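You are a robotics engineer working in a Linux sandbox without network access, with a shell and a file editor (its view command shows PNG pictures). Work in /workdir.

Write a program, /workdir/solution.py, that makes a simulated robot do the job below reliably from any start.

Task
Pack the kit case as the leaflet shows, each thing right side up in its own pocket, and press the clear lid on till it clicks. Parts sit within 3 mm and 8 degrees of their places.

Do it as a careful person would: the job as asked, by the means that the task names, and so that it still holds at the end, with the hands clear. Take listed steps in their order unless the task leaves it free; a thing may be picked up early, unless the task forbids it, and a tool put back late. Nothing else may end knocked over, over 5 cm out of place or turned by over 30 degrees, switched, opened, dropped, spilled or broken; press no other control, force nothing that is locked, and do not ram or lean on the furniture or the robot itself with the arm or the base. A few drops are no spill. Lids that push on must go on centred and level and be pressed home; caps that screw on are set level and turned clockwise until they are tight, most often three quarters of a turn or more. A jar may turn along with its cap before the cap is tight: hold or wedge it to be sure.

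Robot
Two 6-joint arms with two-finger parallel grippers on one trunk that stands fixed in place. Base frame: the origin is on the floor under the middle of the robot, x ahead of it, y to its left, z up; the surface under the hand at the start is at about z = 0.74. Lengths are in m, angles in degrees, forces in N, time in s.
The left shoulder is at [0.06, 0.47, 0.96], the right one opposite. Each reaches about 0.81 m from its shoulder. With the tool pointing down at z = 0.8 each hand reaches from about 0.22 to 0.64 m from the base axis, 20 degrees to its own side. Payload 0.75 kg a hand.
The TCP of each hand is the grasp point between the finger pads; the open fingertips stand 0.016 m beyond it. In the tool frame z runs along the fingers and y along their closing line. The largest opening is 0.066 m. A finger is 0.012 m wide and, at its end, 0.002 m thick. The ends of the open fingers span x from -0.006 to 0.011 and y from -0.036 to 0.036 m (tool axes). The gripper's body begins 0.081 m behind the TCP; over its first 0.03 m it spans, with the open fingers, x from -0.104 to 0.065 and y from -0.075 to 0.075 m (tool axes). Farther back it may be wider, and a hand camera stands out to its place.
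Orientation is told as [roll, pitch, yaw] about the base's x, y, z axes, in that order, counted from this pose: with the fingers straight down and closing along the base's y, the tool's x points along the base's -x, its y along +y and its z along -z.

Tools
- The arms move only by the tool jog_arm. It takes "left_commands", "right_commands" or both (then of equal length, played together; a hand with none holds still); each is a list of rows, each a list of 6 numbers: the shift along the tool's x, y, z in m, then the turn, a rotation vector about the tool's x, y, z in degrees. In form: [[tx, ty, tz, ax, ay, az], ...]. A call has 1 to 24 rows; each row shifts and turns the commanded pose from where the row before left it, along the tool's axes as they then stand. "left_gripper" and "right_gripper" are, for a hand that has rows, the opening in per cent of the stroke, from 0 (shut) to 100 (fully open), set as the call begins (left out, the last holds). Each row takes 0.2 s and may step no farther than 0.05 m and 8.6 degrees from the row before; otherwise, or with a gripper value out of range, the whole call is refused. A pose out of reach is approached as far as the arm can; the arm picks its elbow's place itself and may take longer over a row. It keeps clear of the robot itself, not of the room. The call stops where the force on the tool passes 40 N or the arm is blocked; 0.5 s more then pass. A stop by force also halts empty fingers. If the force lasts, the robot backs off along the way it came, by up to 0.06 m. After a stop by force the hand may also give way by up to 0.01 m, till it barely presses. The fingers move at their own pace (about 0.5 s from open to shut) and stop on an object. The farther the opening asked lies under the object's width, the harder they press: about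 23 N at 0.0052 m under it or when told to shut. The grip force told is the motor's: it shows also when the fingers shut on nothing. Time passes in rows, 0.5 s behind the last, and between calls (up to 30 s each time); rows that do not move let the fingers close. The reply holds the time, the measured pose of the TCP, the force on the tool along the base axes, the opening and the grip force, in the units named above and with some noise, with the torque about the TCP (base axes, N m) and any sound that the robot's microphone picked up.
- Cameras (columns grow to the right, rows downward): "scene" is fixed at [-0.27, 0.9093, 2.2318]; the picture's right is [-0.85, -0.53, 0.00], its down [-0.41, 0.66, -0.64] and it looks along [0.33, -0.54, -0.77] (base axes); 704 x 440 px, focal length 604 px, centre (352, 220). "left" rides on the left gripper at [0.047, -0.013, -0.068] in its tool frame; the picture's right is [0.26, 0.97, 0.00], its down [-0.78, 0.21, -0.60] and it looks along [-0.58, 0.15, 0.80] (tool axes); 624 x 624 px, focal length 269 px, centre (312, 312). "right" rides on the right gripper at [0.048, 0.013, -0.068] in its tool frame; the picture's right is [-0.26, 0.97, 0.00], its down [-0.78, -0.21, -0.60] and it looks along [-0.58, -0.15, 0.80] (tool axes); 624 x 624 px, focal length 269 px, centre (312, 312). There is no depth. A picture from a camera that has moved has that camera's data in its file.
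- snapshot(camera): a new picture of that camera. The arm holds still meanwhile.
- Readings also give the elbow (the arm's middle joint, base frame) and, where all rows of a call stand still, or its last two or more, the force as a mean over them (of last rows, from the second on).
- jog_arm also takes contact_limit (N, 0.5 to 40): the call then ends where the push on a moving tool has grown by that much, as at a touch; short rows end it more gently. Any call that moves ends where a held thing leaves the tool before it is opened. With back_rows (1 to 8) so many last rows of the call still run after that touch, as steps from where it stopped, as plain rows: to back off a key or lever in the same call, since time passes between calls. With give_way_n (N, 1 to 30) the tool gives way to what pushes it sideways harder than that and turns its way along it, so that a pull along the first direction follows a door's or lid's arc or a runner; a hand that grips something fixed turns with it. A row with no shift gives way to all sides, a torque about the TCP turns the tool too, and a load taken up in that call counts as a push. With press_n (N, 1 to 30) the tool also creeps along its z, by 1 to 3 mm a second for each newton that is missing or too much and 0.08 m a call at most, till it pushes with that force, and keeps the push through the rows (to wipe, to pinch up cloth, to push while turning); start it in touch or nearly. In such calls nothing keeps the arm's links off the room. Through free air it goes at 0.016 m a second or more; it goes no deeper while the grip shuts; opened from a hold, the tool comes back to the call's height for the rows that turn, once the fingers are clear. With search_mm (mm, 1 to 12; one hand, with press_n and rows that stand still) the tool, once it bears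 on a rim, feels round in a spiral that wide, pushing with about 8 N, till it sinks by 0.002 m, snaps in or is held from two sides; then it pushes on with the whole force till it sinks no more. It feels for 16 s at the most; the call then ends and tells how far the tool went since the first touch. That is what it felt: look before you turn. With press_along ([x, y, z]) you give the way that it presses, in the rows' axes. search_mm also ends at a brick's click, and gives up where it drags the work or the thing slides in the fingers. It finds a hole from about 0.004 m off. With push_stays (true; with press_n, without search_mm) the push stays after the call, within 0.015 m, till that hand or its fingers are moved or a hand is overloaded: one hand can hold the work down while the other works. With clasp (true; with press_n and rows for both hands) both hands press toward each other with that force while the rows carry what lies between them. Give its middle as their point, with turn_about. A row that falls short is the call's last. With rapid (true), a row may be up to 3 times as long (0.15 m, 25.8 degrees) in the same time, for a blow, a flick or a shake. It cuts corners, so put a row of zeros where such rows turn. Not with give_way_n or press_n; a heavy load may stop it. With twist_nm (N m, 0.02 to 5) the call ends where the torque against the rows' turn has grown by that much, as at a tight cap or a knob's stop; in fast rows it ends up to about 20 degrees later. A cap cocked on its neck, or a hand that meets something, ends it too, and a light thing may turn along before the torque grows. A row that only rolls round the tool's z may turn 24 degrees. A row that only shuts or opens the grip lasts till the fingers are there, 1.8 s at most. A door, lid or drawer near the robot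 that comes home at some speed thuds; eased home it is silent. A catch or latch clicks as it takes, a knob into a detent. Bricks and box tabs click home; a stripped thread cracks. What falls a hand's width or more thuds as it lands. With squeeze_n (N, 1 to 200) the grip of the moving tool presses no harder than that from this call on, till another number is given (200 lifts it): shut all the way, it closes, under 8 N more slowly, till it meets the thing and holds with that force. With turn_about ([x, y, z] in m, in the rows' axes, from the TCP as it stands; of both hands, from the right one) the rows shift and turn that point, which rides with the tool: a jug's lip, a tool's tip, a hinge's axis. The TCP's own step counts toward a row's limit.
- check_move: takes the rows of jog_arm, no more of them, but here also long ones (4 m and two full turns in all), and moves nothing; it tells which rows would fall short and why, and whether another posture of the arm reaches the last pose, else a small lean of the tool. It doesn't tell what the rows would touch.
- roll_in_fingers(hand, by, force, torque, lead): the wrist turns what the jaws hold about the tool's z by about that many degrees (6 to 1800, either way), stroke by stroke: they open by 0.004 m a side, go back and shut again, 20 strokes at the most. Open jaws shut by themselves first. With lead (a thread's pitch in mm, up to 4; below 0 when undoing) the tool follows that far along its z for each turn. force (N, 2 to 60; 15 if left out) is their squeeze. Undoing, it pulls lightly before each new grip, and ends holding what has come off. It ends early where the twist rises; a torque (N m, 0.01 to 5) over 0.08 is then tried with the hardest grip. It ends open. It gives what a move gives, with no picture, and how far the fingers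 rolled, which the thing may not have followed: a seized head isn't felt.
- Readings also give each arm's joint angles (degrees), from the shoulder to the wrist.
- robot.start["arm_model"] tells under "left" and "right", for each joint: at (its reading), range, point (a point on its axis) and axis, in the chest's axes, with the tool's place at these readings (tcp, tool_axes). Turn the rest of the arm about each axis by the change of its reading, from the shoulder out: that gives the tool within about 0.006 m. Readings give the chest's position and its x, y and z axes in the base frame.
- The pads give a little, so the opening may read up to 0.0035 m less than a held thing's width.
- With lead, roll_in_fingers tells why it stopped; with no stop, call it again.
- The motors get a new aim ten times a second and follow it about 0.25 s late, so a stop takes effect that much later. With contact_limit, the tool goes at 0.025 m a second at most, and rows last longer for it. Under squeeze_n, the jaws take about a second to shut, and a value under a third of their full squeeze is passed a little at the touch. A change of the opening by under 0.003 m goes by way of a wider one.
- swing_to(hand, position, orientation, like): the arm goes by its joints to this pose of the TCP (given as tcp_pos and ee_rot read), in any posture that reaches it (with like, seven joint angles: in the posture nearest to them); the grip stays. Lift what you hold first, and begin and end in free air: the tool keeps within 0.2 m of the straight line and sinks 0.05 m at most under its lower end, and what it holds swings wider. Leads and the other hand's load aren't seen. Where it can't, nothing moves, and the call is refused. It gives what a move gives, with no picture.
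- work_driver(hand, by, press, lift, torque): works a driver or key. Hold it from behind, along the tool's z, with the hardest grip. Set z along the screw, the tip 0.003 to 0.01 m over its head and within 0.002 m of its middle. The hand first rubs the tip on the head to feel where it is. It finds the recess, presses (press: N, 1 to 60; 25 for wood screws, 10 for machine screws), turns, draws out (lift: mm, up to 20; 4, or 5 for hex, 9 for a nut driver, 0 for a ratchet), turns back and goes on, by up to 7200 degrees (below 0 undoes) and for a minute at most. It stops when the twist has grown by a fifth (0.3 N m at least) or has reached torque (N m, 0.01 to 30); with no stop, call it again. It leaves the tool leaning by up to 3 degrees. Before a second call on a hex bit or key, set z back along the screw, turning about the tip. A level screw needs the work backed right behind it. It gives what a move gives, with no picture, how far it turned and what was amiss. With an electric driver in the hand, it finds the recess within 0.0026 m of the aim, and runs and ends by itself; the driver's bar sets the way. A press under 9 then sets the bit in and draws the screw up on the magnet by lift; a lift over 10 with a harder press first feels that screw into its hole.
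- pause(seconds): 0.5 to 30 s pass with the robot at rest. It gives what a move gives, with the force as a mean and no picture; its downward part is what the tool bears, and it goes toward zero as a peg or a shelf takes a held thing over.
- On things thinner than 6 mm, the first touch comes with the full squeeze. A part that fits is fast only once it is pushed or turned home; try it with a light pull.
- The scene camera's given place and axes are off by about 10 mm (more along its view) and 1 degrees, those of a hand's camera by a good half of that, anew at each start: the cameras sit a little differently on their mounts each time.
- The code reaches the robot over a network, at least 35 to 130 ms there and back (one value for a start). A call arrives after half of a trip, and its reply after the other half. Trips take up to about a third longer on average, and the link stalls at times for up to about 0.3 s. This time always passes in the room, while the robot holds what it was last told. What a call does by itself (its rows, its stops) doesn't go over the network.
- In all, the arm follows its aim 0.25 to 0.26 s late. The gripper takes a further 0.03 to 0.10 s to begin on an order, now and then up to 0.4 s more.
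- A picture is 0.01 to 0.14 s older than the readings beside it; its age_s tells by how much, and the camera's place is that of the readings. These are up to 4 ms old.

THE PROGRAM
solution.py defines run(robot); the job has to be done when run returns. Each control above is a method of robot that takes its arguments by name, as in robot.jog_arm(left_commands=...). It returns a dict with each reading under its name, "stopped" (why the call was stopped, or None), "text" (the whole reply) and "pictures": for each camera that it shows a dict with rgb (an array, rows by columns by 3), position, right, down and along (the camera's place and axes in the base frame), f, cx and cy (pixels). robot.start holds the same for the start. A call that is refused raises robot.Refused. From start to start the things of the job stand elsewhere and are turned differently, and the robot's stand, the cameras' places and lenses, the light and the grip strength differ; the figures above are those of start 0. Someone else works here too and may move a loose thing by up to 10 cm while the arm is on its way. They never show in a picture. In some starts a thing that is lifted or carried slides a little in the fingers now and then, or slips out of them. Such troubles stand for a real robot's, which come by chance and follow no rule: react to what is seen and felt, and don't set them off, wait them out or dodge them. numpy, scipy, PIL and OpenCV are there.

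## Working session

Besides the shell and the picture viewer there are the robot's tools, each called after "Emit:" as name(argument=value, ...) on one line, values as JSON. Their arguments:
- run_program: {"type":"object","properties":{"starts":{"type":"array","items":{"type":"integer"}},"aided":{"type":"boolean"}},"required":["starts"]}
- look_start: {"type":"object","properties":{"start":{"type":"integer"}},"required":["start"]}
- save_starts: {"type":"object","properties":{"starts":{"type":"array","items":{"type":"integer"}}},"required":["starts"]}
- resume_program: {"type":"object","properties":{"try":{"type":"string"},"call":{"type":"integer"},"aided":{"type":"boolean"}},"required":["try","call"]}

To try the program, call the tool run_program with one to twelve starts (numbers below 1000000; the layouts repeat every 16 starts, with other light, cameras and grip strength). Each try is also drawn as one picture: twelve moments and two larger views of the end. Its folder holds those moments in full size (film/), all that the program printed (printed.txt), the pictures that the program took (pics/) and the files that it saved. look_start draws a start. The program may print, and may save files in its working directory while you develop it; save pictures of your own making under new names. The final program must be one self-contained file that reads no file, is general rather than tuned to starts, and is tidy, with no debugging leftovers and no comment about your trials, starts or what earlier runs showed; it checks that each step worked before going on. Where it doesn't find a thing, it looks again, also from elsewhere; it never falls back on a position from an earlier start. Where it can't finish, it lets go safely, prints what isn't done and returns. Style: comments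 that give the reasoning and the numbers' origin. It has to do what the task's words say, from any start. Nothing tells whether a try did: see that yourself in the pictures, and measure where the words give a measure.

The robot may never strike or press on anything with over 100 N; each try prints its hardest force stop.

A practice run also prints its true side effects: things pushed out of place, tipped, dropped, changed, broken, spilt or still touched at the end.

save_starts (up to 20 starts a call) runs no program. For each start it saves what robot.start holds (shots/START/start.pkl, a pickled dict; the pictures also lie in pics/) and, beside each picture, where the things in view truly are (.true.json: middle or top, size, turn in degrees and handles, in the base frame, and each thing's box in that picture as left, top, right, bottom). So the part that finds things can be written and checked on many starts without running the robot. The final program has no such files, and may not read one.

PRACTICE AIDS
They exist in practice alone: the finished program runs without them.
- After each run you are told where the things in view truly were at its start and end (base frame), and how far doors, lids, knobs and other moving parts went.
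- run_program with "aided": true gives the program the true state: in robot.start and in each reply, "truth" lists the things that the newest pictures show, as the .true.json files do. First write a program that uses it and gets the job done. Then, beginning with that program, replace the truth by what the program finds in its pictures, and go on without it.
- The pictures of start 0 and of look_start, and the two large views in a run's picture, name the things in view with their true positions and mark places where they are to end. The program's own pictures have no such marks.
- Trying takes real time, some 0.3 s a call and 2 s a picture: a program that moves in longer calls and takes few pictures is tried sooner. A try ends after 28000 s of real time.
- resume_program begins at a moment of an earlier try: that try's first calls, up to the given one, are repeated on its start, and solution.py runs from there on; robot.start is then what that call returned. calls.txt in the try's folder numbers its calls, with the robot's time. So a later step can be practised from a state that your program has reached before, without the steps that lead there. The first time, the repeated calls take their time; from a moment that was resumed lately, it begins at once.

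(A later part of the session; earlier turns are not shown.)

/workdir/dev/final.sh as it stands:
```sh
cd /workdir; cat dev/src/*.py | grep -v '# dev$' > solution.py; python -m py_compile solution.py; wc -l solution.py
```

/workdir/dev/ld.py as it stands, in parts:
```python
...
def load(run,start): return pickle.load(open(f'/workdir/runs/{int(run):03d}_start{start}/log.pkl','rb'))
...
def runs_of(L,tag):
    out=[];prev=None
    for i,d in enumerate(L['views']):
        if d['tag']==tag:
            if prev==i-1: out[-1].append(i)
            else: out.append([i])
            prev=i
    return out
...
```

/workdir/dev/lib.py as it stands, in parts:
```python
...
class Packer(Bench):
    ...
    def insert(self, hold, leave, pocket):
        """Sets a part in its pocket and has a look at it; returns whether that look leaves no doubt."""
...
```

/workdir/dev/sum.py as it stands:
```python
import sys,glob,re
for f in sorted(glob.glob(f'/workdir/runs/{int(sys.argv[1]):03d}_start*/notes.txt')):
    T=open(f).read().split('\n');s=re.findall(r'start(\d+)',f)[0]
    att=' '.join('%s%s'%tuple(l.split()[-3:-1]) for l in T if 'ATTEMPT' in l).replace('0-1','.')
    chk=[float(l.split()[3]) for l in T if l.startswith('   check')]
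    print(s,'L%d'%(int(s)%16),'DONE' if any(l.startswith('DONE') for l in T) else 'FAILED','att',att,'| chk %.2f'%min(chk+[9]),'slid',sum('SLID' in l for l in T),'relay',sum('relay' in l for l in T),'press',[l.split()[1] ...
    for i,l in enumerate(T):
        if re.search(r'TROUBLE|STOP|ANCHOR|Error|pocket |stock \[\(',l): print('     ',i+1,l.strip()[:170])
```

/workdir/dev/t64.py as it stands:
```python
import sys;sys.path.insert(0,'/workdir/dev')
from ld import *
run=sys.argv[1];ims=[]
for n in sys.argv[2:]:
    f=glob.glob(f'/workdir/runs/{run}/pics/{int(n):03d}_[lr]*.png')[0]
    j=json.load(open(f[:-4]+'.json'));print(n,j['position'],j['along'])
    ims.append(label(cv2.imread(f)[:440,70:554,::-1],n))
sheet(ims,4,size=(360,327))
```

```bash
cd /workdir; python dev/sum.py 38 | cut -c1-130; grep -h "park\|AFTER\|^lid\|press\|   down" runs/038_start*/notes.txt | cut -c1-110; cat > dev/t67.py <<'E'
import sys;sys.path.insert(0,'/workdir/dev')
from ld import *
for r,s in ((29,72),(29,74),(30,76),(30,77),(30,79)):
    L=load(r,s)
    held=[i for i,d in enumerate(L['views']) if d['state'] and d['state'].get('hold',[0])[0]=='lid']
    sv=[r for r in runs_of(L,'survey') if r[-1]<held[0]]
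    print(r,s,held[0],[(x[0],len(x)) for x in sv],[d['tag'] for d in L['views'][sv[-1][-1]:held[0]]],[d['state']['lid'] is not None for d in L['views'][sv[-1][-1]:held[0]]], L['views'][sv[-1][-1]]['state']['filled'][-3:])
E
python dev/t67.py
```

```text
1005 L13 DONE att 01 00 00 00 02 00 00 00 00 00 00 00 11 00 01 02 00 | chk 0.83 slid 2 relay 2 press []
      8 TROUBLE the knob is not as it was
      279 STOP stopped: the force on the tool passed its limit (pretended)
      280 STOP stopped: the force on the tool passed its limit (pretended) time: 611.4
      290 TROUBLE the left arm stopped: the force on the tool passed its limit (pretended)
      296 pocket tenting leg False 0.02 0.01 0.20 0.20 [1.9 0.4 -1.4]
      310 STOP stopped: the force on the tool passed its limit (pretended)
      311 STOP stopped: the force on the tool passed its limit (pretended) time: 691.0
      321 TROUBLE the right arm stopped: the force on the tool passed its limit (pretended)
      327 pocket tenting leg False 0.07 0.22 0.21 0.48 [1.5 -0.0 -1.7]
      442 STOP stopped: the force on the tool passed its limit (pretended)
1010 L2 DONE att 01 00 00 01 02 00 01 03 00 00 00 01 02 00 00 00 00 00 | chk 0.83 slid 5 relay 2 press ['8', '13']
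      291 STOP stopped: the force on the tool passed its limit (pretended)
      292 STOP stopped: the force on the tool passed its limit (pretended) time: 557.9
      302 TROUBLE the left arm stopped: the force on the tool passed its limit (pretended)
      308 pocket ball seat True 0.49 0.49 0.64 0.64 [-0.6 0.6 0.3]
      309 pocket ball True 0.52 0.58 0.50 0.51 [0.7 0.5 -0.4]
      310 pocket tenting leg False -0.01 -0.00 0.07 0.07 [-0.6 0.0 4.7]
      323 STOP stopped: the force on the tool passed its limit (pretended)
      324 STOP stopped: the force on the tool passed its limit (pretended) time: 641.8
      334 TROUBLE the left arm stopped: the force on the tool passed its limit (pretended)
      341 pocket tenting leg False -0.01 -0.00 0.08 0.07 [-0.5 1.1 5.8]
      425 pocket cable tin True 0.52 0.62 0.43 0.58 [0.7 -0.3 3.2]
      426 pocket tenting leg True 0.43 0.84 0.55 0.83 [0.8 -3.0 -1.5]
      427 pocket tenting leg True 0.55 0.60 0.60 0.61 [1.2 -0.2 0.7]
      445 STOP stopped: the force on the tool passed its limit (pretended) , 1.0]]
      446 TROUBLE the right arm stopped: the force on the tool passed its limit (pretended)
      472 STOP stopped: the force on the tool passed its limit (pretended)
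   down [0.1 0.7 -0.5] [0.1 0.0 0.2]
   park 4.04 [300.0 0.0]
   down [0.5 0.2 0.2] [-0.0 0.1 0.0]
   park 5.02 [270.0 0.0]
   down [0.9 -0.9 1.2] [0.1 0.0 0.0]
lid right tilt -5 lean 0 cost 0.67  [584.9 -477.2] t 937.20
   AFTER CLICK [7.0 -7.0 3.2]
   down [2.9 -3.3 0.2] [0.0 -0.5 0.4]
   down [2.1 0.2 0.2] [-0.1 -0.1 0.0]
   park 8.30 [480.0 60.0]
   down [-0.0 -1.7 1.1] [0.1 -0.2 -0.2]
   park 8.94 [480.0 60.0]
   down [1.4 -0.8 0.8] [0.2 -0.0 0.2]
lid right tilt -5 lean 0 cost 1.33  [576.2 -383.0] t 871.50
   park 4.10 [450.0 -300.0]
   down [-1.3 -0.4 0.2] [-0.2 0.1 -0.1]
lid right tilt -10 lean 0 cost 0.95  [449.6 -299.8] t 959.30
   press 8 [-10.7, -9.4, 10.8] 
   press 13 [-9.4, -7.2, 14.7] 
   AFTER CLICK [1.3 3.6 3.9]
29 72 334 [(122, 16), (150, 16), (176, 16), (229, 16), (248, 16), (269, 16), (290, 16), (311, 16)] ['survey', 'look_round', 'look_round', 'look_round', 'look_round', 'take', 'take', 'take'] [True, False, False, False, False, True, True, True] [np.True_, np.True_, np.True_]
29 74 352 [(95, 48), (151, 16), (195, 16), (226, 16), (255, 16), (310, 16), (329, 16)] ['survey', 'look_round', 'look_round', 'look_round', 'look_round', 'take', 'take', 'take'] [False, False, False, False, False, True, True, True] [np.True_, np.True_, np.True_]
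30 76 339 [(118, 16), (146, 16), (172, 16), (201, 16), (254, 16), (273, 16), (296, 16), (316, 16)] ['survey', 'look_round', 'look_round', 'look_round', 'look_round', 'take', 'take', 'take'] [False, False, False, False, False, True, True, True] [np.True_, np.True_, np.True_]
30 77 299 [(122, 16), (150, 16), (176, 16), (200, 16), (257, 16), (276, 16)] ['survey', 'look_round', 'look_round', 'look_round', 'look_round', 'take', 'take', 'take'] [False, False, False, False, False, True, True, True] [np.True_, np.True_, np.True_]
30 79 243 [(119, 16), (145, 16), (201, 16), (220, 16)] ['survey', 'look_round', 'look_round', 'look_round', 'look_round', 'take', 'take', 'take'] [False, False, False, False, False, True, True, True] [np.True_, np.True_, np.True_]
```

```bash
cd /workdir && sh dev/final.sh && python dev/unused.py; awk 'length>120' solution.py; cp solution.py dev/final_039.py; md5sum solution.py; cat > dev/ends.py <<'E'
"""sheet of the last hand views before the lid (survey), and the last film frames"""
import sys;sys.path.insert(0,'/workdir/dev')
from ld import *
ims=[]
for d in sorted(glob.glob(f'/workdir/runs/{int(sys.argv[1]):03d}_start*')):
    f=sorted(glob.glob(d+'/pics/*_[lr]*.png'),key=lambda f:int(f.split('/')[-1].split('_')[0]))
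    print(d.split('/')[-1],len(f),open(d+'/printed.txt').read().strip().split('\n')[-1][:70])
E
sed -n '/^def run/,$p' solution.py
```

```text
2308 solution.py
undefined set()
f434f824010860bba4f98fbcf32aeee3  solution.py
def run(robot):
    packer = Packer(robot)
    steps = [packer.rest]
    try:
        packer.pack()
    except SNAGS as trouble:
        unpacked = [pocket.kind.name for pocket in packer.scene.case.pockets if not pocket.filled]
        print(f"Stopped because {trouble}. Not done: {', '.join(unpacked + ['the lid'])}.")
        steps.insert(0, packer.put_aside)
    for step in steps:
        try:
            step()
        except SNAGS as trouble:
            print(f"While clearing the hands, {trouble}.")
    if packer.scene.closed:
        print("All parts are seen in their pockets, and the lid has clicked.")
```

Emit:
run_program(starts=[2003,2004,2005,2006,2007,2008,2009,2010,2011,2012])

```text
start 2003: the program ran to its end; ended at 1249 s after 840 calls; force stops 0; side effects: none; picture: runs/039_start2003/film.png
truly, at the start (base frame, m): kit case middle [0.487, -0.122, 0.751], turned 1.0 degrees; red switch box middle [0.454, -0.398, 0.751], turned -10.0 degrees; brown switch box middle [0.432, -0.509, 0.751], turned -14.0 degrees; blue switch box middle [0.445, -0.455, 0.751], turned 11.0 degrees; white controller pack middle [0.41, -0.309, 0.751], turned -45.0 degrees; white controller pack middle [0.353, -0.272, 0.751], turned 0.0 degrees; purple ball middle [0.676, 0.297, 0.757], turned -69.0 degrees; black ball seat middle [0.422, 0.216, 0.751], turned -112.0 degrees; cable tin middle [0.388, 0.328, 0.752], turned -99.0 degrees; tenting leg middle [0.492, 0.265, 0.757], turned 68.0 degrees; tenting leg middle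 [0.572, 0.143, 0.757], turned 151.0 degrees; tenting leg middle [0.651, 0.101, 0.757], turned -158.0 degrees; tenting leg middle [0.366, 0.136, 0.757], turned -156.0 degrees; brass knob middle [0.485, 0.196, 0.751], turned -115.0 degrees; brass knob middle [0.747, 0.228, 0.751], turned 42.0 degrees; screw vial middle [0.651, 0.16, 0.76], turned 62.0 degrees
truly, at the end (base frame, m): kit case middle [0.489, -0.121, 0.751], turned 1.0 degrees; red switch box middle [0.403, -0.062, 0.761], turned 1.0 degrees; brown switch box middle [0.489, -0.06, 0.761], turned 1.0 degrees; blue switch box middle [0.574, -0.06, 0.761], turned -179.0 degrees; white controller pack middle [0.593, -0.12, 0.761], turned 0.0 degrees; white controller pack middle [0.551, -0.12, 0.761], turned 0.0 degrees; purple ball middle [0.387, -0.123, 0.767], turned -99.0 degrees; black ball seat middle [0.437, -0.122, 0.761], turned -157.0 degrees; cable tin middle [0.495, -0.121, 0.762], turned -158.0 degrees; tenting leg middle [0.438, -0.182, 0.767], turned -11.0 degrees; tenting leg middle [0.41, -0.181, 0.767], turned 81.0 degrees; tenting leg middle [0.382, -0.182, 0.767], turned 52.0 degrees; tenting leg middle [0.465, -0.181, 0.767], turned 164.0 degrees; brass knob middle [0.529, -0.18, 0.761], turned 155.0 degrees; brass knob middle [0.497, -0.18, 0.761], turned -109.0 degrees; screw vial middle [0.561, -0.18, 0.77], turned 3.0 degrees
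Taking stock again, because the cable tin is not as it was.
Taking stock again, because the case is not where it was.
Taking stock again, because the case is not where it was.
All parts are seen in their pockets, and the lid has clicked.

start 2004: the program ran to its end; ended at 965 s after 659 calls; force stops 0; side effects: none; picture: runs/039_start2004/film.png
truly, at the start (base frame, m): kit case middle [0.454, -0.071, 0.751], turned -8.0 degrees; red switch box middle [0.319, -0.236, 0.751], turned 177.0 degrees; brown switch box middle [0.384, -0.501, 0.751], turned 113.0 degrees; blue switch box middle [0.514, -0.257, 0.751], turned 24.0 degrees; white controller pack middle [0.293, -0.31, 0.751], turned 6.0 degrees; white controller pack middle [0.372, -0.364, 0.751], turned 70.0 degrees; purple ball middle [0.379, 0.235, 0.757], turned -154.0 degrees; black ball seat middle [0.644, 0.241, 0.751], turned 76.0 degrees; cable tin middle [0.424, 0.335, 0.752], turned 119.0 degrees; tenting leg middle [0.484, 0.079, 0.757], turned 50.0 degrees; tenting leg middle [0.371, 0.109, 0.757], turned 160.0 degrees; tenting leg middle [0.561, 0.399, 0.757], turned 100.0 degrees; tenting leg middle [0.575, 0.218, 0.757], turned 127.0 degrees; brass knob middle [0.256, 0.025, 0.751], turned -97.0 degrees; brass knob middle [0.345, 0.181, 0.751], turned 95.0 degrees; screw vial middle [0.327, 0.271, 0.76], turned -83.0 degrees
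truly, at the end (base frame, m): kit case middle [0.457, -0.069, 0.751], turned -9.0 degrees; red switch box middle [0.382, 0.002, 0.761], turned 171.0 degrees; white controller pack middle [0.519, -0.079, 0.761], turned -9.0 degrees; white controller pack middle [0.56, -0.085, 0.761], turned -9.0 degrees; purple ball middle [0.356, -0.054, 0.767], turned -173.0 degrees; black ball seat middle [0.406, -0.062, 0.761], turned 57.0 degrees; cable tin middle [0.463, -0.071, 0.762], turned 169.0 degrees; tenting leg middle [0.397, -0.121, 0.767], turned 31.0 degrees; tenting leg middle [0.424, -0.125, 0.767], turned 112.0 degrees; tenting leg middle [0.341, -0.112, 0.767], turned 51.0 degrees; tenting leg middle [0.369, -0.117, 0.767], turned 118.0 degrees; brass knob middle [0.487, -0.134, 0.761], turned -116.0 degrees; brass knob middle [0.455, -0.13, 0.761], turned 75.0 degrees; screw vial middle [0.518, -0.139, 0.77], turned -112.0 degrees; lube pot middle [0.553, -0.145, 0.764], turned -147.0 degrees; clear lid middle [0.457, -0.069, 0.787], turned 171.0 degrees
Taking stock again, because the tenting leg does not seem to sit in its pocket.
All parts are seen in their pockets, and the lid has clicked.

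start 2005: the program ran to its end; ended at 798 s after 566 calls; force stops 0; side effects: none; picture: runs/039_start2005/film.png
truly, at the start (base frame, m): kit case middle [0.518, -0.197, 0.751], turned 179.0 degrees; red switch box middle [0.327, -0.309, 0.751], turned -85.0 degrees; brown switch box middle [0.401, -0.584, 0.751], turned 94.0 degrees; blue switch box middle [0.456, -0.38, 0.751], turned -98.0 degrees; white controller pack middle [0.397, -0.369, 0.751], turned -157.0 degrees; white controller pack middle [0.336, -0.415, 0.751], turned -104.0 degrees; purple ball middle [0.307, -0.191, 0.757], turned 10.0 degrees; black ball seat middle [0.537, 0.218, 0.751], turned -130.0 degrees; cable tin middle [0.336, 0.157, 0.752], turned 105.0 degrees; tenting leg middle [0.614, 0.046, 0.757], turned -4.0 degrees; tenting leg middle [0.336, -0.107, 0.757], turned -64.0 degrees; tenting leg middle [0.293, -0.142, 0.757], turned 132.0 degrees; tenting leg middle [0.581, 0.057, 0.757], turned -172.0 degrees; brass knob middle [0.489, 0.043, 0.751], turned -76.0 degrees; brass knob middle [0.556, -0.053, 0.751], turned -55.0 degrees; screw vial middle [0.472, -0.006, 0.76], turned -45.0 degrees
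truly, at the end (base frame, m): kit case middle [0.515, -0.199, 0.751], turned 179.0 degrees; red switch box middle [0.599, -0.26, 0.761], turned 179.0 degrees; brown switch box middle [0.514, -0.26, 0.761], turned 179.0 degrees; blue switch box middle [0.429, -0.258, 0.761], turned 179.0 degrees; white controller pack middle [0.411, -0.198, 0.761], turned -1.0 degrees; white controller pack middle [0.452, -0.199, 0.761], turned -1.0 degrees; purple ball middle [0.617, -0.201, 0.767], turned -23.0 degrees; black ball seat middle [0.567, -0.201, 0.761], turned 127.0 degrees; cable tin middle [0.508, -0.2, 0.762], turned 40.0 degrees; tenting leg middle [0.539, -0.14, 0.767], turned -116.0 degrees; tenting leg middle [0.624, -0.142, 0.767], turned -116.0 degrees; tenting leg middle [0.595, -0.14, 0.767], turned 71.0 degrees; tenting leg middle [0.567, -0.141, 0.767], turned 98.0 degrees; brass knob middle [0.476, -0.139, 0.761], turned -125.0 degrees; brass knob middle [0.508, -0.14, 0.761], turned -38.0 degrees; screw vial middle [0.444, -0.139, 0.77], turned -66.0 degrees
All parts are seen in their pockets, and the lid has clicked.

start 2006: the program ran to its end; ended at 762 s after 556 calls; force stops 0; side effects: none; picture: runs/039_start2006/film.png
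truly, at the start (base frame, m): kit case middle [0.463, -0.073, 0.751], turned -83.0 degrees; red switch box middle [0.351, -0.406, 0.751], turned 130.0 degrees; brown switch box middle [0.396, -0.564, 0.751], turned -109.0 degrees; blue switch box middle [0.292, -0.201, 0.751], turned 114.0 degrees; white controller pack middle [0.461, -0.347, 0.751], turned -173.0 degrees; white controller pack middle [0.425, -0.276, 0.751], turned 171.0 degrees; purple ball middle [0.388, 0.242, 0.757], turned 152.0 degrees; black ball seat middle [0.474, 0.134, 0.751], turned 68.0 degrees; cable tin middle [0.376, 0.171, 0.752], turned 97.0 degrees; tenting leg middle [0.601, 0.078, 0.757], turned -103.0 degrees; tenting leg middle [0.301, 0.04, 0.757], turned 34.0 degrees; tenting leg middle [0.334, -0.091, 0.757], turned 173.0 degrees; tenting leg middle [0.321, 0.266, 0.757], turned -124.0 degrees; brass knob middle [0.404, 0.109, 0.751], turned -93.0 degrees; brass knob middle [0.608, 0.028, 0.751], turned 42.0 degrees; screw vial middle [0.588, 0.269, 0.76], turned 54.0 degrees
truly, at the end (base frame, m): kit case middle [0.46, -0.071, 0.751], turned -83.0 degrees; red switch box middle [0.509, 0.021, 0.761], turned 96.0 degrees; brown switch box middle [0.519, -0.065, 0.761], turned -83.0 degrees; blue switch box middle [0.531, -0.149, 0.761], turned 97.0 degrees; white controller pack middle [0.472, -0.175, 0.761], turned 97.0 degrees; white controller pack middle [0.468, -0.132, 0.761], turned 97.0 degrees; purple ball middle [0.449, 0.03, 0.767], turned 109.0 degrees; black ball seat middle [0.454, -0.02, 0.761], turned 55.0 degrees; cable tin middle [0.461, -0.077, 0.762], turned 164.0 degrees; tenting leg middle [0.398, -0.054, 0.767], turned -145.0 degrees; tenting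 leg middle [0.388, 0.029, 0.767], turned 40.0 degrees; tenting leg middle [0.395, -0.027, 0.767], turned -170.0 degrees; tenting leg middle [0.391, 0.002, 0.767], turned -136.0 degrees; brass knob middle [0.402, -0.085, 0.761], turned -107.0 degrees; brass knob middle [0.405, -0.116, 0.761], turned -2.0 degrees; screw vial middle [0.409, -0.148, 0.77], turned 21.0 degrees
All parts are seen in their pockets, and the lid has clicked.

start 2007: the program ran to its end; ended at 824 s after 560 calls; force stops 0; side effects: none; picture: runs/039_start2007/film.png
truly, at the start (base frame, m): kit case middle [0.403, -0.07, 0.751], turned 4.0 degrees; red switch box middle [0.423, -0.275, 0.751], turned 108.0 degrees; brown switch box middle [0.564, -0.229, 0.751], turned -165.0 degrees; blue switch box middle [0.305, -0.213, 0.751], turned 177.0 degrees; white controller pack middle [0.304, -0.28, 0.751], turned -126.0 degrees; white controller pack middle [0.273, -0.506, 0.751], turned -162.0 degrees; purple ball middle [0.595, 0.193, 0.757], turned 48.0 degrees; black ball seat middle [0.547, 0.307, 0.751], turned -49.0 degrees; cable tin middle [0.522, 0.086, 0.752], turned -80.0 degrees; tenting leg middle [0.231, -0.094, 0.757], turned -71.0 degrees; tenting leg middle [0.319, 0.251, 0.757], turned 53.0 degrees; tenting leg middle [0.295, 0.164, 0.757], turned 70.0 degrees; tenting leg middle [0.249, 0.063, 0.757], turned 135.0 degrees; brass knob middle [0.372, 0.319, 0.751], turned 27.0 degrees; brass knob middle [0.478, 0.287, 0.751], turned 169.0 degrees; screw vial middle [0.422, 0.196, 0.76], turned -41.0 degrees
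truly, at the end (base frame, m): kit case middle [0.403, -0.069, 0.751], turned 4.0 degrees; red switch box middle [0.315, -0.014, 0.761], turned 4.0 degrees; brown switch box middle [0.4, -0.009, 0.761], turned -176.0 degrees; blue switch box middle [0.484, -0.005, 0.761], turned 4.0 degrees; white controller pack middle [0.507, -0.062, 0.761], turned -176.0 degrees; white controller pack middle [0.465, -0.065, 0.761], turned 4.0 degrees; purple ball middle [0.301, -0.075, 0.767], turned 41.0 degrees; black ball seat middle [0.351, -0.073, 0.761], turned -72.0 degrees; cable tin middle [0.41, -0.069, 0.762], turned -96.0 degrees; tenting leg middle [0.355, -0.133, 0.767], turned -98.0 degrees; tenting leg middle [0.299, -0.137, 0.767], turned 126.0 degrees; tenting leg middle [0.327, -0.134, 0.767], turned -16.0 degrees; tenting leg middle [0.383, -0.13, 0.767], turned 139.0 degrees; brass knob middle [0.446, -0.127, 0.761], turned 40.0 degrees; brass knob middle [0.414, -0.129, 0.761], turned -159.0 degrees; screw vial middle [0.478, -0.125, 0.77], turned -48.0 degrees
All parts are seen in their pockets, and the lid has clicked.

start 2008: the program ran to its end; ended at 968 s after 482 calls; force stops 0; side effects: none; picture: runs/039_start2008/film.png
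truly, at the start (base frame, m): kit case middle [0.475, -0.044, 0.751], turned -88.0 degrees; red switch box middle [0.311, -0.128, 0.751], turned -72.0 degrees; brown switch box middle [0.354, -0.477, 0.751], turned 12.0 degrees; blue switch box middle [0.606, -0.178, 0.751], turned 99.0 degrees; white controller pack middle [0.42, -0.223, 0.751], turned 18.0 degrees; white controller pack middle [0.34, -0.333, 0.751], turned 56.0 degrees; purple ball middle [0.565, 0.162, 0.757], turned 53.0 degrees; black ball seat middle [0.451, 0.383, 0.751], turned -177.0 degrees; cable tin middle [0.723, 0.245, 0.752], turned 124.0 degrees; tenting leg middle [0.616, 0.211, 0.757], turned 130.0 degrees; tenting leg middle [0.5, 0.325, 0.757], turned 110.0 degrees; tenting leg middle [0.604, 0.031, 0.757], turned 34.0 degrees; tenting leg middle [0.288, 0.305, 0.757], turned -160.0 degrees; brass knob middle [0.388, 0.296, 0.751], turned 109.0 degrees; brass knob middle [0.492, 0.274, 0.751], turned -162.0 degrees; screw vial middle [0.442, 0.265, 0.76], turned -132.0 degrees
truly, at the end (base frame, m): kit case middle [0.475, -0.044, 0.751], turned -88.0 degrees; blue switch box middle [0.606, -0.178, 0.751], turned 99.0 degrees; white controller pack middle [0.42, -0.223, 0.751], turned 18.0 degrees; white controller pack middle [0.34, -0.333, 0.751], turned 56.0 degrees; purple ball middle [0.565, 0.162, 0.757], turned 53.0 degrees; black ball seat middle [0.451, 0.383, 0.751], turned -177.0 degrees; cable tin middle [0.723, 0.245, 0.752], turned 124.0 degrees; tenting leg middle [0.616, 0.211, 0.757], turned 130.0 degrees; tenting leg middle [0.5, 0.325, 0.757], turned 110.0 degrees; tenting leg middle [0.604, 0.031, 0.757], turned 34.0 degrees; tenting leg middle [0.288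, 0.305, 0.757], turned -160.0 degrees; brass knob middle [0.492, 0.274, 0.751], turned -162.0 degrees; lube pot middle [0.445, 0.139, 0.754], turned 15.0 degrees; clear lid middle [0.585, -0.371, 0.775], turned 170.0 degrees; orange plug middle [0.318, -0.549, 0.746], turned -2.0 degrees; green plug middle [0.368, -0.549, 0.746], turned -2.0 degrees
Taking stock again, because the red switch box is not as it was.
Taking stock again, because the brown switch box does not seem to sit in its pocket.
Taking stock again, because no brown switch box is in reach.
Taking stock again, because no brown switch box is in reach.
Taking stock again, because no brown switch box is in reach.
Taking stock again, because no brown switch box is in reach.
Taking stock again, because no brown switch box is in reach.
Stopped because no brown switch box is in reach. Not done: brown switch box, blue switch box, cable tin, ball seat, ball, controller pack, controller pack, lube pot, screw vial, knob, knob, tenting leg, tenting leg, tenting leg, tenting leg, the lid.

start 2009: the program ran to its end; ended at 805 s after 577 calls; force stops 0; side effects: none; picture: runs/039_start2009/film.png
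truly, at the start (base frame, m): kit case middle [0.408, 0.038, 0.751], turned -97.0 degrees; red switch box middle [0.343, -0.279, 0.751], turned -85.0 degrees; brown switch box middle [0.428, -0.395, 0.751], turned -55.0 degrees; blue switch box middle [0.253, -0.314, 0.751], turned -86.0 degrees; white controller pack middle [0.273, -0.191, 0.751], turned -122.0 degrees; white controller pack middle [0.506, -0.16, 0.751], turned 87.0 degrees; purple ball middle [0.675, 0.388, 0.757], turned 128.0 degrees; cable tin middle [0.561, -0.067, 0.752], turned -79.0 degrees; tenting leg middle [0.314, 0.271, 0.757], turned 163.0 degrees; tenting leg middle [0.23, 0.124, 0.757], turned -154.0 degrees; tenting leg middle [0.256, 0.423, 0.757], turned 40.0 degrees; tenting leg middle [0.453, 0.228, 0.757], turned 94.0 degrees; brass knob middle [0.349, 0.339, 0.751], turned 76.0 degrees; brass knob middle [0.251, 0.165, 0.751], turned -89.0 degrees; screw vial middle [0.398, 0.241, 0.76], turned -29.0 degrees; lube pot middle [0.531, 0.251, 0.754], turned -107.0 degrees
truly, at the end (base frame, m): kit case middle [0.406, 0.039, 0.751], turned -98.0 degrees; red switch box middle [0.476, 0.116, 0.761], turned 82.0 degrees; brown switch box middle [0.466, 0.031, 0.761], turned -97.0 degrees; blue switch box middle [0.454, -0.053, 0.761], turned 83.0 degrees; white controller pack middle [0.393, -0.064, 0.761], turned -97.0 degrees; white controller pack middle [0.398, -0.023, 0.761], turned 83.0 degrees; purple ball middle [0.42, 0.14, 0.767], turned 69.0 degrees; black ball seat middle [0.413, 0.09, 0.761], turned 140.0 degrees; cable tin middle [0.405, 0.033, 0.762], turned -56.0 degrees; tenting leg middle [0.354, 0.098, 0.767], turned 136.0 degrees; tenting leg middle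 [0.361, 0.154, 0.767], turned 109.0 degrees; tenting leg middle [0.356, 0.127, 0.767], turned -48.0 degrees; tenting leg middle [0.349, 0.071, 0.767], turned 57.0 degrees; brass knob middle [0.342, 0.008, 0.761], turned 9.0 degrees; brass knob middle [0.346, 0.039, 0.761], turned -156.0 degrees; screw vial middle [0.337, -0.023, 0.77], turned -96.0 degrees
Taking stock again, because the red switch box is not as it was.
All parts are seen in their pockets, and the lid has clicked.

start 2010: the program ran to its end; ended at 1039 s after 743 calls; force stops 0; side effects: none; picture: runs/039_start2010/film.png
truly, at the start (base frame, m): kit case middle [0.406, -0.127, 0.751], turned -92.0 degrees; red switch box middle [0.262, -0.181, 0.751], turned -97.0 degrees; brown switch box middle [0.348, -0.564, 0.751], turned -83.0 degrees; blue switch box middle [0.378, -0.383, 0.751], turned 145.0 degrees; white controller pack middle [0.263, -0.348, 0.751], turned -109.0 degrees; white controller pack middle [0.31, -0.452, 0.751], turned -115.0 degrees; purple ball middle [0.37, 0.202, 0.757], turned 137.0 degrees; black ball seat middle [0.479, 0.086, 0.751], turned 26.0 degrees; cable tin middle [0.583, -0.107, 0.752], turned 170.0 degrees; tenting leg middle [0.413, 0.301, 0.757], turned -110.0 degrees; tenting leg middle [0.365, 0.294, 0.757], turned 101.0 degrees; tenting leg middle [0.551, 0.225, 0.757], turned -82.0 degrees; tenting leg middle [0.313, 0.323, 0.757], turned -5.0 degrees; brass knob middle [0.559, 0.183, 0.751], turned 57.0 degrees; brass knob middle [0.316, 0.112, 0.751], turned 160.0 degrees; screw vial middle [0.274, 0.072, 0.76], turned 96.0 degrees
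truly, at the end (base frame, m): kit case middle [0.404, -0.125, 0.751], turned -92.0 degrees; red switch box middle [0.467, -0.043, 0.761], turned 88.0 degrees; brown switch box middle [0.465, -0.127, 0.761], turned 88.0 degrees; blue switch box middle [0.461, -0.212, 0.761], turned -92.0 degrees; white controller pack middle [0.4, -0.229, 0.761], turned -92.0 degrees; white controller pack middle [0.402, -0.187, 0.761], turned -92.0 degrees; purple ball middle [0.407, -0.022, 0.767], turned 107.0 degrees; black ball seat middle [0.406, -0.072, 0.761], turned 6.0 degrees; cable tin middle [0.404, -0.131, 0.762], turned 179.0 degrees; tenting leg middle [0.347, -0.043, 0.767], turned 158.0 degrees; tenting leg middle [0.346, -0.071, 0.767], turned 70.0 degrees; tenting leg middle [0.348, -0.015, 0.767], turned -115.0 degrees; tenting leg middle [0.345, -0.098, 0.767], turned 7.0 degrees; brass knob middle [0.342, -0.161, 0.761], turned 57.0 degrees; brass knob middle [0.344, -0.129, 0.761], turned 139.0 degrees; screw vial middle [0.341, -0.193, 0.77], turned 144.0 degrees
Taking stock again, because the tenting leg does not go in.
Taking stock again, because the lid is not as it was.
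All parts are seen in their pockets, and the lid has clicked.

start 2011: the program ran to its end; ended at 1297 s after 755 calls; force stops 2, the hardest at 40 N; side effects: none; picture: runs/039_start2011/film.png
truly, at the start (base frame, m): kit case middle [0.402, -0.098, 0.751], turned 175.0 degrees; red switch box middle [0.331, -0.413, 0.751], turned -76.0 degrees; brown switch box middle [0.263, -0.53, 0.751], turned 78.0 degrees; blue switch box middle [0.381, -0.248, 0.751], turned -147.0 degrees; white controller pack middle [0.244, -0.33, 0.751], turned 53.0 degrees; white controller pack middle [0.273, -0.438, 0.751], turned 123.0 degrees; purple ball middle [0.564, 0.132, 0.757], turned 16.0 degrees; black ball seat middle [0.335, 0.141, 0.751], turned 6.0 degrees; cable tin middle [0.481, 0.066, 0.752], turned -50.0 degrees; tenting leg middle [0.697, 0.207, 0.757], turned 139.0 degrees; tenting leg middle [0.628, 0.194, 0.757], turned 140.0 degrees; tenting leg middle [0.4, 0.108, 0.757], turned -46.0 degrees; tenting leg middle [0.277, 0.17, 0.757], turned 93.0 degrees; brass knob middle [0.34, 0.239, 0.751], turned -120.0 degrees; brass knob middle [0.64, 0.323, 0.751], turned 32.0 degrees; screw vial middle [0.413, 0.191, 0.76], turned -78.0 degrees
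truly, at the end (base frame, m): kit case middle [0.404, -0.095, 0.751], turned 175.0 degrees; red switch box middle [0.483, -0.163, 0.761], turned -6.0 degrees; brown switch box middle [0.399, -0.154, 0.761], turned -5.0 degrees; blue switch box middle [0.314, -0.147, 0.761], turned 175.0 degrees; white controller pack middle [0.3, -0.085, 0.761], turned 174.0 degrees; white controller pack middle [0.343, -0.089, 0.761], turned 175.0 degrees; purple ball middle [0.504, -0.104, 0.767], turned -47.0 degrees; black ball seat middle [0.455, -0.1, 0.761], turned -31.0 degrees; cable tin middle [0.397, -0.094, 0.762], turned -65.0 degrees; tenting leg middle [0.434, -0.037, 0.767], turned 133.0 degrees; tenting leg middle [0.49, -0.042, 0.767], turned 124.0 degrees; tenting leg middle [0.518, -0.046, 0.767], turned -62.0 degrees; tenting leg middle [0.462, -0.04, 0.767], turned 157.0 degrees; brass knob middle [0.371, -0.031, 0.761], turned -105.0 degrees; brass knob middle [0.402, -0.034, 0.761], turned -13.0 degrees; screw vial middle [0.339, -0.029, 0.77], turned -53.0 degrees
Taking stock again, because the blue switch box is not as it was.
Taking stock again, because the left arm stopped in row 3 (left hand): the force on the tool passed its limit at 40 N (the readings are from after the stop); the commanded pose is now the measured one.
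Taking stock again, because no red switch box is in reach.
Taking stock again, because no red switch box is in reach.
Taking stock again, because the left arm stopped in row 7 (left hand): the force on the tool passed its limit at 40 N (the readings are from after the stop); the commanded pose is now the measured one.
All parts are seen in their pockets, and the lid has clicked.

start 2012: the program ran to its end; ended at 855 s after 615 calls; force stops 0; side effects: none; picture: runs/039_start2012/film.png
truly, at the start (base frame, m): kit case middle [0.41, -0.114, 0.751], turned -90.0 degrees; red switch box middle [0.339, -0.306, 0.751], turned -87.0 degrees; brown switch box middle [0.566, -0.195, 0.751], turned -165.0 degrees; blue switch box middle [0.334, -0.426, 0.751], turned 87.0 degrees; white controller pack middle [0.28, -0.249, 0.751], turned -71.0 degrees; white controller pack middle [0.27, -0.409, 0.751], turned -179.0 degrees; purple ball middle [0.33, 0.24, 0.757], turned 88.0 degrees; black ball seat middle [0.334, 0.324, 0.751], turned 37.0 degrees; cable tin middle [0.643, 0.226, 0.752], turned 24.0 degrees; tenting leg middle [0.338, 0.054, 0.757], turned 34.0 degrees; tenting leg middle [0.226, 0.25, 0.757], turned -22.0 degrees; tenting leg middle [0.449, 0.137, 0.757], turned 169.0 degrees; tenting leg middle [0.259, 0.068, 0.757], turned -176.0 degrees; brass knob middle [0.46, 0.379, 0.751], turned -134.0 degrees; brass knob middle [0.603, -0.037, 0.751], turned 178.0 degrees; screw vial middle [0.4, 0.221, 0.76], turned -156.0 degrees
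truly, at the end (base frame, m): kit case middle [0.41, -0.117, 0.751], turned -90.0 degrees; red switch box middle [0.469, -0.032, 0.761], turned -90.0 degrees; brown switch box middle [0.47, -0.116, 0.761], turned -90.0 degrees; blue switch box middle [0.469, -0.202, 0.761], turned 90.0 degrees; white controller pack middle [0.41, -0.179, 0.761], turned -90.0 degrees; white controller pack middle [0.41, -0.221, 0.761], turned -90.0 degrees; purple ball middle [0.409, -0.014, 0.767], turned 58.0 degrees; black ball seat middle [0.41, -0.065, 0.761], turned -52.0 degrees; cable tin middle [0.41, -0.123, 0.762], turned -24.0 degrees; tenting leg middle [0.349, -0.037, 0.767], turned 13.0 degrees; tenting leg middle [0.35, -0.092, 0.767], turned 59.0 degrees; tenting leg middle [0.35, -0.009, 0.767], turned 149.0 degrees; tenting leg middle [0.35, -0.064, 0.767], turned -136.0 degrees; brass knob middle [0.349, -0.124, 0.761], turned 126.0 degrees; brass knob middle [0.349, -0.156, 0.761], turned 68.0 degrees; screw vial middle [0.35, -0.187, 0.77], turned -97.0 degrees
Taking stock again, because the right arm stopped in row 8 (right hand): the held thing left the tool; the commanded pose is now the measured one.
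All parts are seen in their pockets, and the lid has clicked.
```

```bash
cd /workdir; cat > dev/calls.sh <<'E'
awk -v a=$2 -v b=$3 '$1>=a && $1<=b' /workdir/runs/$1/calls.txt | awk '{printf "%s:%s%s ", $1, int($2), substr($4,1,1)} END{print ""}' | fold -w 200
E
ls runs/039_start2008/pics | grep png | sed 's/.png//g;s/_right/r/g;s/_left/l/g' | awk '{printf "%s ", $1}' | cut -c190-640; echo; sh dev/calls.sh 039_start2008 80 190
```

```text
 095r 097r 099r 102r 107l 112l 115l 117l 119l 121l 124l 126l 128l 132r 134r 136r 138r 140r 143r 145r 147r 152l 156l 160l 162l 164l 166l 175l 179l 183r 187r 191r 193r 197r 199r 204r 211r 216r 218r 220r 223r 225r 227r 229r 231r 235l 237l 239l 241l 243l 245l 247l 250l 254r 256r 258r 261r 268r 270r 272r 274r 276r 279r 281r 283r 286l 288l 290l 293l 295l 297l 299l 301l 305r 307r 309r 311r 314r 316r 318r 320r 326r 328r 330r 332r 334r 336r 338r 340r 344l 

80:131s 81:133j 82:133s 83:136j 84:156j 85:158j 86:158s 87:158j 88:159j 89:161j 90:164j 91:164s 92:167j 93:167s 94:168j 95:169s 96:172j 97:172s 98:175j 99:175s 100:178j 101:178s 102:181j 103:181s 104:
183j 105:184s 106:186j 107:190j 108:190s 109:192j 110:192s 111:194j 112:194s 113:196j 114:196s 115:199j 116:199s 117:202j 118:202s 119:206j 120:206s 121:208j 122:208s 123:219j 124:225j 125:227j 126:22
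7s 127:228j 128:229j 129:231j 130:231s 131:232j 132:233j 133:233s 134:234j 135:234s 136:238j 137:238s 138:240j 139:240s 140:241j 141:243j 142:244j 143:245j 144:246j 145:248j 146:248j 147:248s 148:250j
 149:251j 150:253j 151:253s 152:257j 153:260j 154:260s 155:262j 156:263j 157:264j 158:264s 159:266j 160:267j 161:268j 162:268s 163:269j 164:269s 165:275j 166:277j 167:277s 168:279j 169:279s 170:280j 1
71:282j 172:283j 173:284j 174:284s 175:286j 176:287j 177:289j 178:290j 179:292j 180:292s 181:292j 182:294j 183:295j 184:301j 185:301s 186:303j 187:303s 188:305j 189:305s 190:308j 
```

```bash
cd /workdir && python dev/t64.py 039_start2008 183 187 191 193 197 199 204 211 216 218 235 237
```

```text
183 [0.347, -0.4706, 0.8766] [0.1707, -0.0874, -0.9815]
187 [0.3508, -0.4711, 0.8504] [0.1838, -0.0853, -0.9793]
191 [0.3506, -0.4712, 0.8478] [0.1794, -0.0829, -0.9802]
193 [0.3502, -0.4713, 0.8477] [0.1786, -0.0835, -0.9803]
197 [0.5462, -0.0336, 0.9028] [-0.1048, -0.258, -0.9604]
199 [0.5454, -0.0324, 0.8638] [-0.0902, -0.2579, -0.9619]
204 [0.5434, -0.0329, 0.8521] [-0.0968, -0.2522, -0.9628]
211 [0.5462, -0.0314, 0.9134] [-0.0805, -0.246, -0.9659]
216 [0.5359, -0.174, 0.9876] [0.4686, 0.6501, -0.5981]
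218 [0.5255, -0.2907, 1.0272] [0.2807, 0.1953, -0.9397]
235 [0.5205, 0.16, 0.9915] [0.5528, -0.6267, -0.5492]
237 [0.5194, 0.2913, 1.0201] [0.315, -0.2432, -0.9175]
```

View /tmp/a.png

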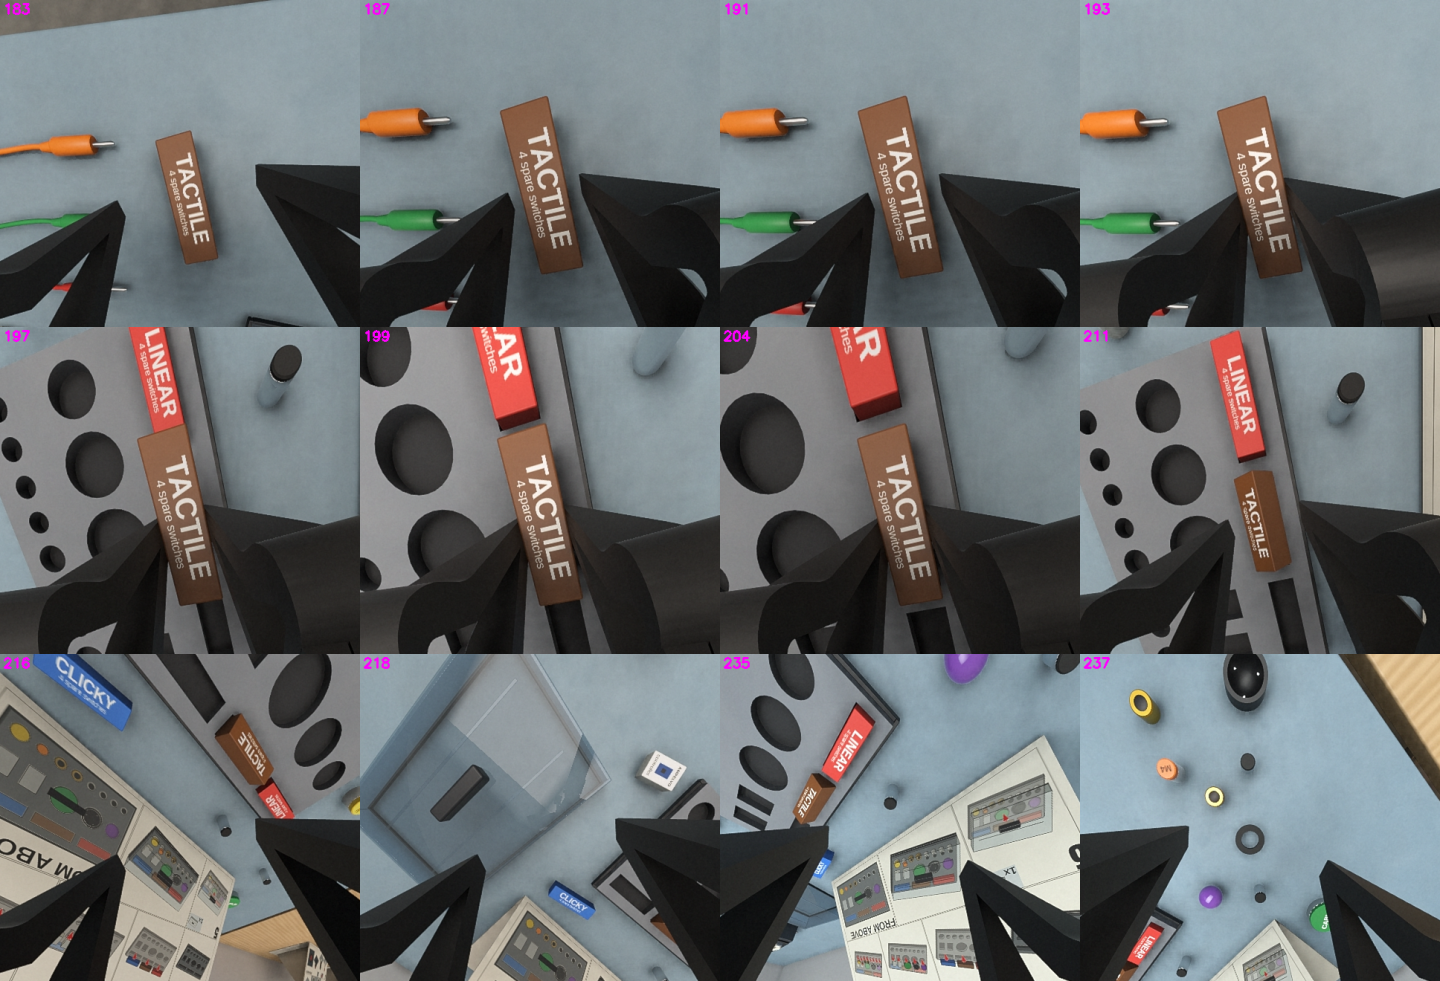

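```bash
cd /workdir && cat > solution.py <<'E'
def run(robot):
    r = robot.start
    print(r["time"], [r[k] for k in r if k.startswith("right") and ("tcp" in k or "rot" in k or "force" in k or "joint a" in k or "gap" in k)])
E
```

```text
(no output)
```

Emit:
resume_program(try="039_start2008", call=175)

```text
start 2008: the program ran to its end; ended at 286 s after 0 calls; force stops 0; side effects: kc brown is still touched; picture: runs/040_start2008/film.png
truly, at the start (base frame, m): kit case middle [0.475, -0.044, 0.751], turned -88.0 degrees; red switch box middle [0.311, -0.128, 0.751], turned -72.0 degrees; brown switch box middle [0.354, -0.477, 0.751], turned 12.0 degrees; blue switch box middle [0.606, -0.178, 0.751], turned 99.0 degrees; white controller pack middle [0.42, -0.223, 0.751], turned 18.0 degrees; white controller pack middle [0.34, -0.333, 0.751], turned 56.0 degrees; purple ball middle [0.565, 0.162, 0.757], turned 53.0 degrees; black ball seat middle [0.451, 0.383, 0.751], turned -177.0 degrees; cable tin middle [0.723, 0.245, 0.752], turned 124.0 degrees; tenting leg middle [0.616, 0.211, 0.757], turned 130.0 degrees; tenting leg middle [0.5, 0.325, 0.757], turned 110.0 degrees; tenting leg middle [0.604, 0.031, 0.757], turned 34.0 degrees; tenting leg middle [0.288, 0.305, 0.757], turned -160.0 degrees; brass knob middle [0.388, 0.296, 0.751], turned 109.0 degrees; brass knob middle [0.492, 0.274, 0.751], turned -162.0 degrees; screw vial middle [0.442, 0.265, 0.76], turned -132.0 degrees
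truly, at the end (base frame, m): kit case middle [0.475, -0.044, 0.751], turned -88.0 degrees; red switch box middle [0.532, 0.044, 0.761], turned -88.0 degrees; brown switch box middle [0.539, -0.039, 0.781], turned -88.0 degrees; white controller pack middle [0.42, -0.223, 0.751], turned 18.0 degrees; white controller pack middle [0.34, -0.333, 0.751], turned 56.0 degrees; purple ball middle [0.565, 0.162, 0.757], turned 53.0 degrees; black ball seat middle [0.451, 0.383, 0.751], turned -177.0 degrees; cable tin middle [0.723, 0.245, 0.752], turned 124.0 degrees; tenting leg middle [0.616, 0.211, 0.757], turned 130.0 degrees; tenting leg middle [0.5, 0.325, 0.757], turned 110.0 degrees; tenting leg middle [0.604, 0.031, 0.757], turned 34.0 degrees; tenting leg middle [0.288, 0.305, 0.757], turned -160.0 degrees; brass knob middle [0.388, 0.296, 0.751], turned 109.0 degrees; brass knob middle [0.492, 0.274, 0.751], turned -162.0 degrees; screw vial middle [0.442, 0.265, 0.76], turned -132.0 degrees; lube pot middle [0.445, 0.139, 0.754], turned 15.0 degrees
286.1 [[0.5393, -0.0501, 0.785], [2.5, 22.1, -80.7], [-16.5, -12.2, 1.2], 0.0187, 33.0, [35.5, 66.2, 0.0, 34.8, 20.2, 67.8, 110.8]]
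```

Emit:
resume_program(try="039_start2008", call=176)

```text
start 2008: the program ran to its end; ended at 288 s after 0 calls; force stops 0; side effects: kc brown is still touched; picture: runs/041_start2008/film.png
truly, at the start (base frame, m): kit case middle [0.475, -0.044, 0.751], turned -88.0 degrees; red switch box middle [0.311, -0.128, 0.751], turned -72.0 degrees; brown switch box middle [0.354, -0.477, 0.751], turned 12.0 degrees; blue switch box middle [0.606, -0.178, 0.751], turned 99.0 degrees; white controller pack middle [0.42, -0.223, 0.751], turned 18.0 degrees; white controller pack middle [0.34, -0.333, 0.751], turned 56.0 degrees; purple ball middle [0.565, 0.162, 0.757], turned 53.0 degrees; black ball seat middle [0.451, 0.383, 0.751], turned -177.0 degrees; cable tin middle [0.723, 0.245, 0.752], turned 124.0 degrees; tenting leg middle [0.616, 0.211, 0.757], turned 130.0 degrees; tenting leg middle [0.5, 0.325, 0.757], turned 110.0 degrees; tenting leg middle [0.604, 0.031, 0.757], turned 34.0 degrees; tenting leg middle [0.288, 0.305, 0.757], turned -160.0 degrees; brass knob middle [0.388, 0.296, 0.751], turned 109.0 degrees; brass knob middle [0.492, 0.274, 0.751], turned -162.0 degrees; screw vial middle [0.442, 0.265, 0.76], turned -132.0 degrees
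truly, at the end (base frame, m): kit case middle [0.475, -0.044, 0.751], turned -88.0 degrees; red switch box middle [0.532, 0.044, 0.761], turned -88.0 degrees; brown switch box middle [0.538, -0.041, 0.773], turned -88.0 degrees; white controller pack middle [0.42, -0.223, 0.751], turned 18.0 degrees; white controller pack middle [0.34, -0.333, 0.751], turned 56.0 degrees; purple ball middle [0.565, 0.162, 0.757], turned 53.0 degrees; black ball seat middle [0.451, 0.383, 0.751], turned -177.0 degrees; cable tin middle [0.723, 0.245, 0.752], turned 124.0 degrees; tenting leg middle [0.616, 0.211, 0.757], turned 130.0 degrees; tenting leg middle [0.5, 0.325, 0.757], turned 110.0 degrees; tenting leg middle [0.604, 0.031, 0.757], turned 34.0 degrees; tenting leg middle [0.288, 0.305, 0.757], turned -160.0 degrees; brass knob middle [0.388, 0.296, 0.751], turned 109.0 degrees; brass knob middle [0.492, 0.274, 0.751], turned -162.0 degrees; screw vial middle [0.442, 0.265, 0.76], turned -132.0 degrees; clear lid middle [0.585, -0.371, 0.775], turned 170.0 degrees
287.6 [[0.538, -0.0513, 0.778], [2.0, 22.0, -80.9], [4.8, 3.0, 1.5], 0.0187, 33.0, [35.4, 66.6, 0.0, 35.1, 20.3, 67.5, 110.7]]
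```

Emit:
resume_program(try="039_start2008", call=177)

```text
start 2008: the program ran to its end; ended at 289 s after 0 calls; force stops 0; side effects: kc brown is still touched; picture: runs/042_start2008/film.png
truly, at the start (base frame, m): kit case middle [0.475, -0.044, 0.751], turned -88.0 degrees; red switch box middle [0.311, -0.128, 0.751], turned -72.0 degrees; brown switch box middle [0.354, -0.477, 0.751], turned 12.0 degrees; blue switch box middle [0.606, -0.178, 0.751], turned 99.0 degrees; white controller pack middle [0.42, -0.223, 0.751], turned 18.0 degrees; white controller pack middle [0.34, -0.333, 0.751], turned 56.0 degrees; purple ball middle [0.565, 0.162, 0.757], turned 53.0 degrees; black ball seat middle [0.451, 0.383, 0.751], turned -177.0 degrees; cable tin middle [0.723, 0.245, 0.752], turned 124.0 degrees; tenting leg middle [0.616, 0.211, 0.757], turned 130.0 degrees; tenting leg middle [0.5, 0.325, 0.757], turned 110.0 degrees; tenting leg middle [0.604, 0.031, 0.757], turned 34.0 degrees; tenting leg middle [0.288, 0.305, 0.757], turned -160.0 degrees; brass knob middle [0.388, 0.296, 0.751], turned 109.0 degrees; brass knob middle [0.492, 0.274, 0.751], turned -162.0 degrees; screw vial middle [0.442, 0.265, 0.76], turned -132.0 degrees
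truly, at the end (base frame, m): kit case middle [0.475, -0.044, 0.751], turned -88.0 degrees; red switch box middle [0.532, 0.044, 0.761], turned -88.0 degrees; brown switch box middle [0.537, -0.041, 0.774], turned -88.0 degrees; white controller pack middle [0.42, -0.223, 0.751], turned 18.0 degrees; white controller pack middle [0.34, -0.333, 0.751], turned 56.0 degrees; purple ball middle [0.565, 0.162, 0.757], turned 53.0 degrees; black ball seat middle [0.451, 0.383, 0.751], turned -177.0 degrees; cable tin middle [0.723, 0.245, 0.752], turned 124.0 degrees; tenting leg middle [0.616, 0.211, 0.757], turned 130.0 degrees; tenting leg middle [0.5, 0.325, 0.757], turned 110.0 degrees; tenting leg middle [0.604, 0.031, 0.757], turned 34.0 degrees; tenting leg middle [0.288, 0.305, 0.757], turned -160.0 degrees; brass knob middle [0.388, 0.296, 0.751], turned 109.0 degrees; brass knob middle [0.492, 0.274, 0.751], turned -162.0 degrees; screw vial middle [0.442, 0.265, 0.76], turned -132.0 degrees; clear lid middle [0.585, -0.371, 0.775], turned 170.0 degrees
289.2 [[0.5379, -0.0513, 0.7791], [1.8, 22.0, -81.0], [-4.5, -3.7, 0.2], 0.0187, 33.0, [35.4, 66.8, 0.0, 34.6, 20.3, 68.1, 110.8]]
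```

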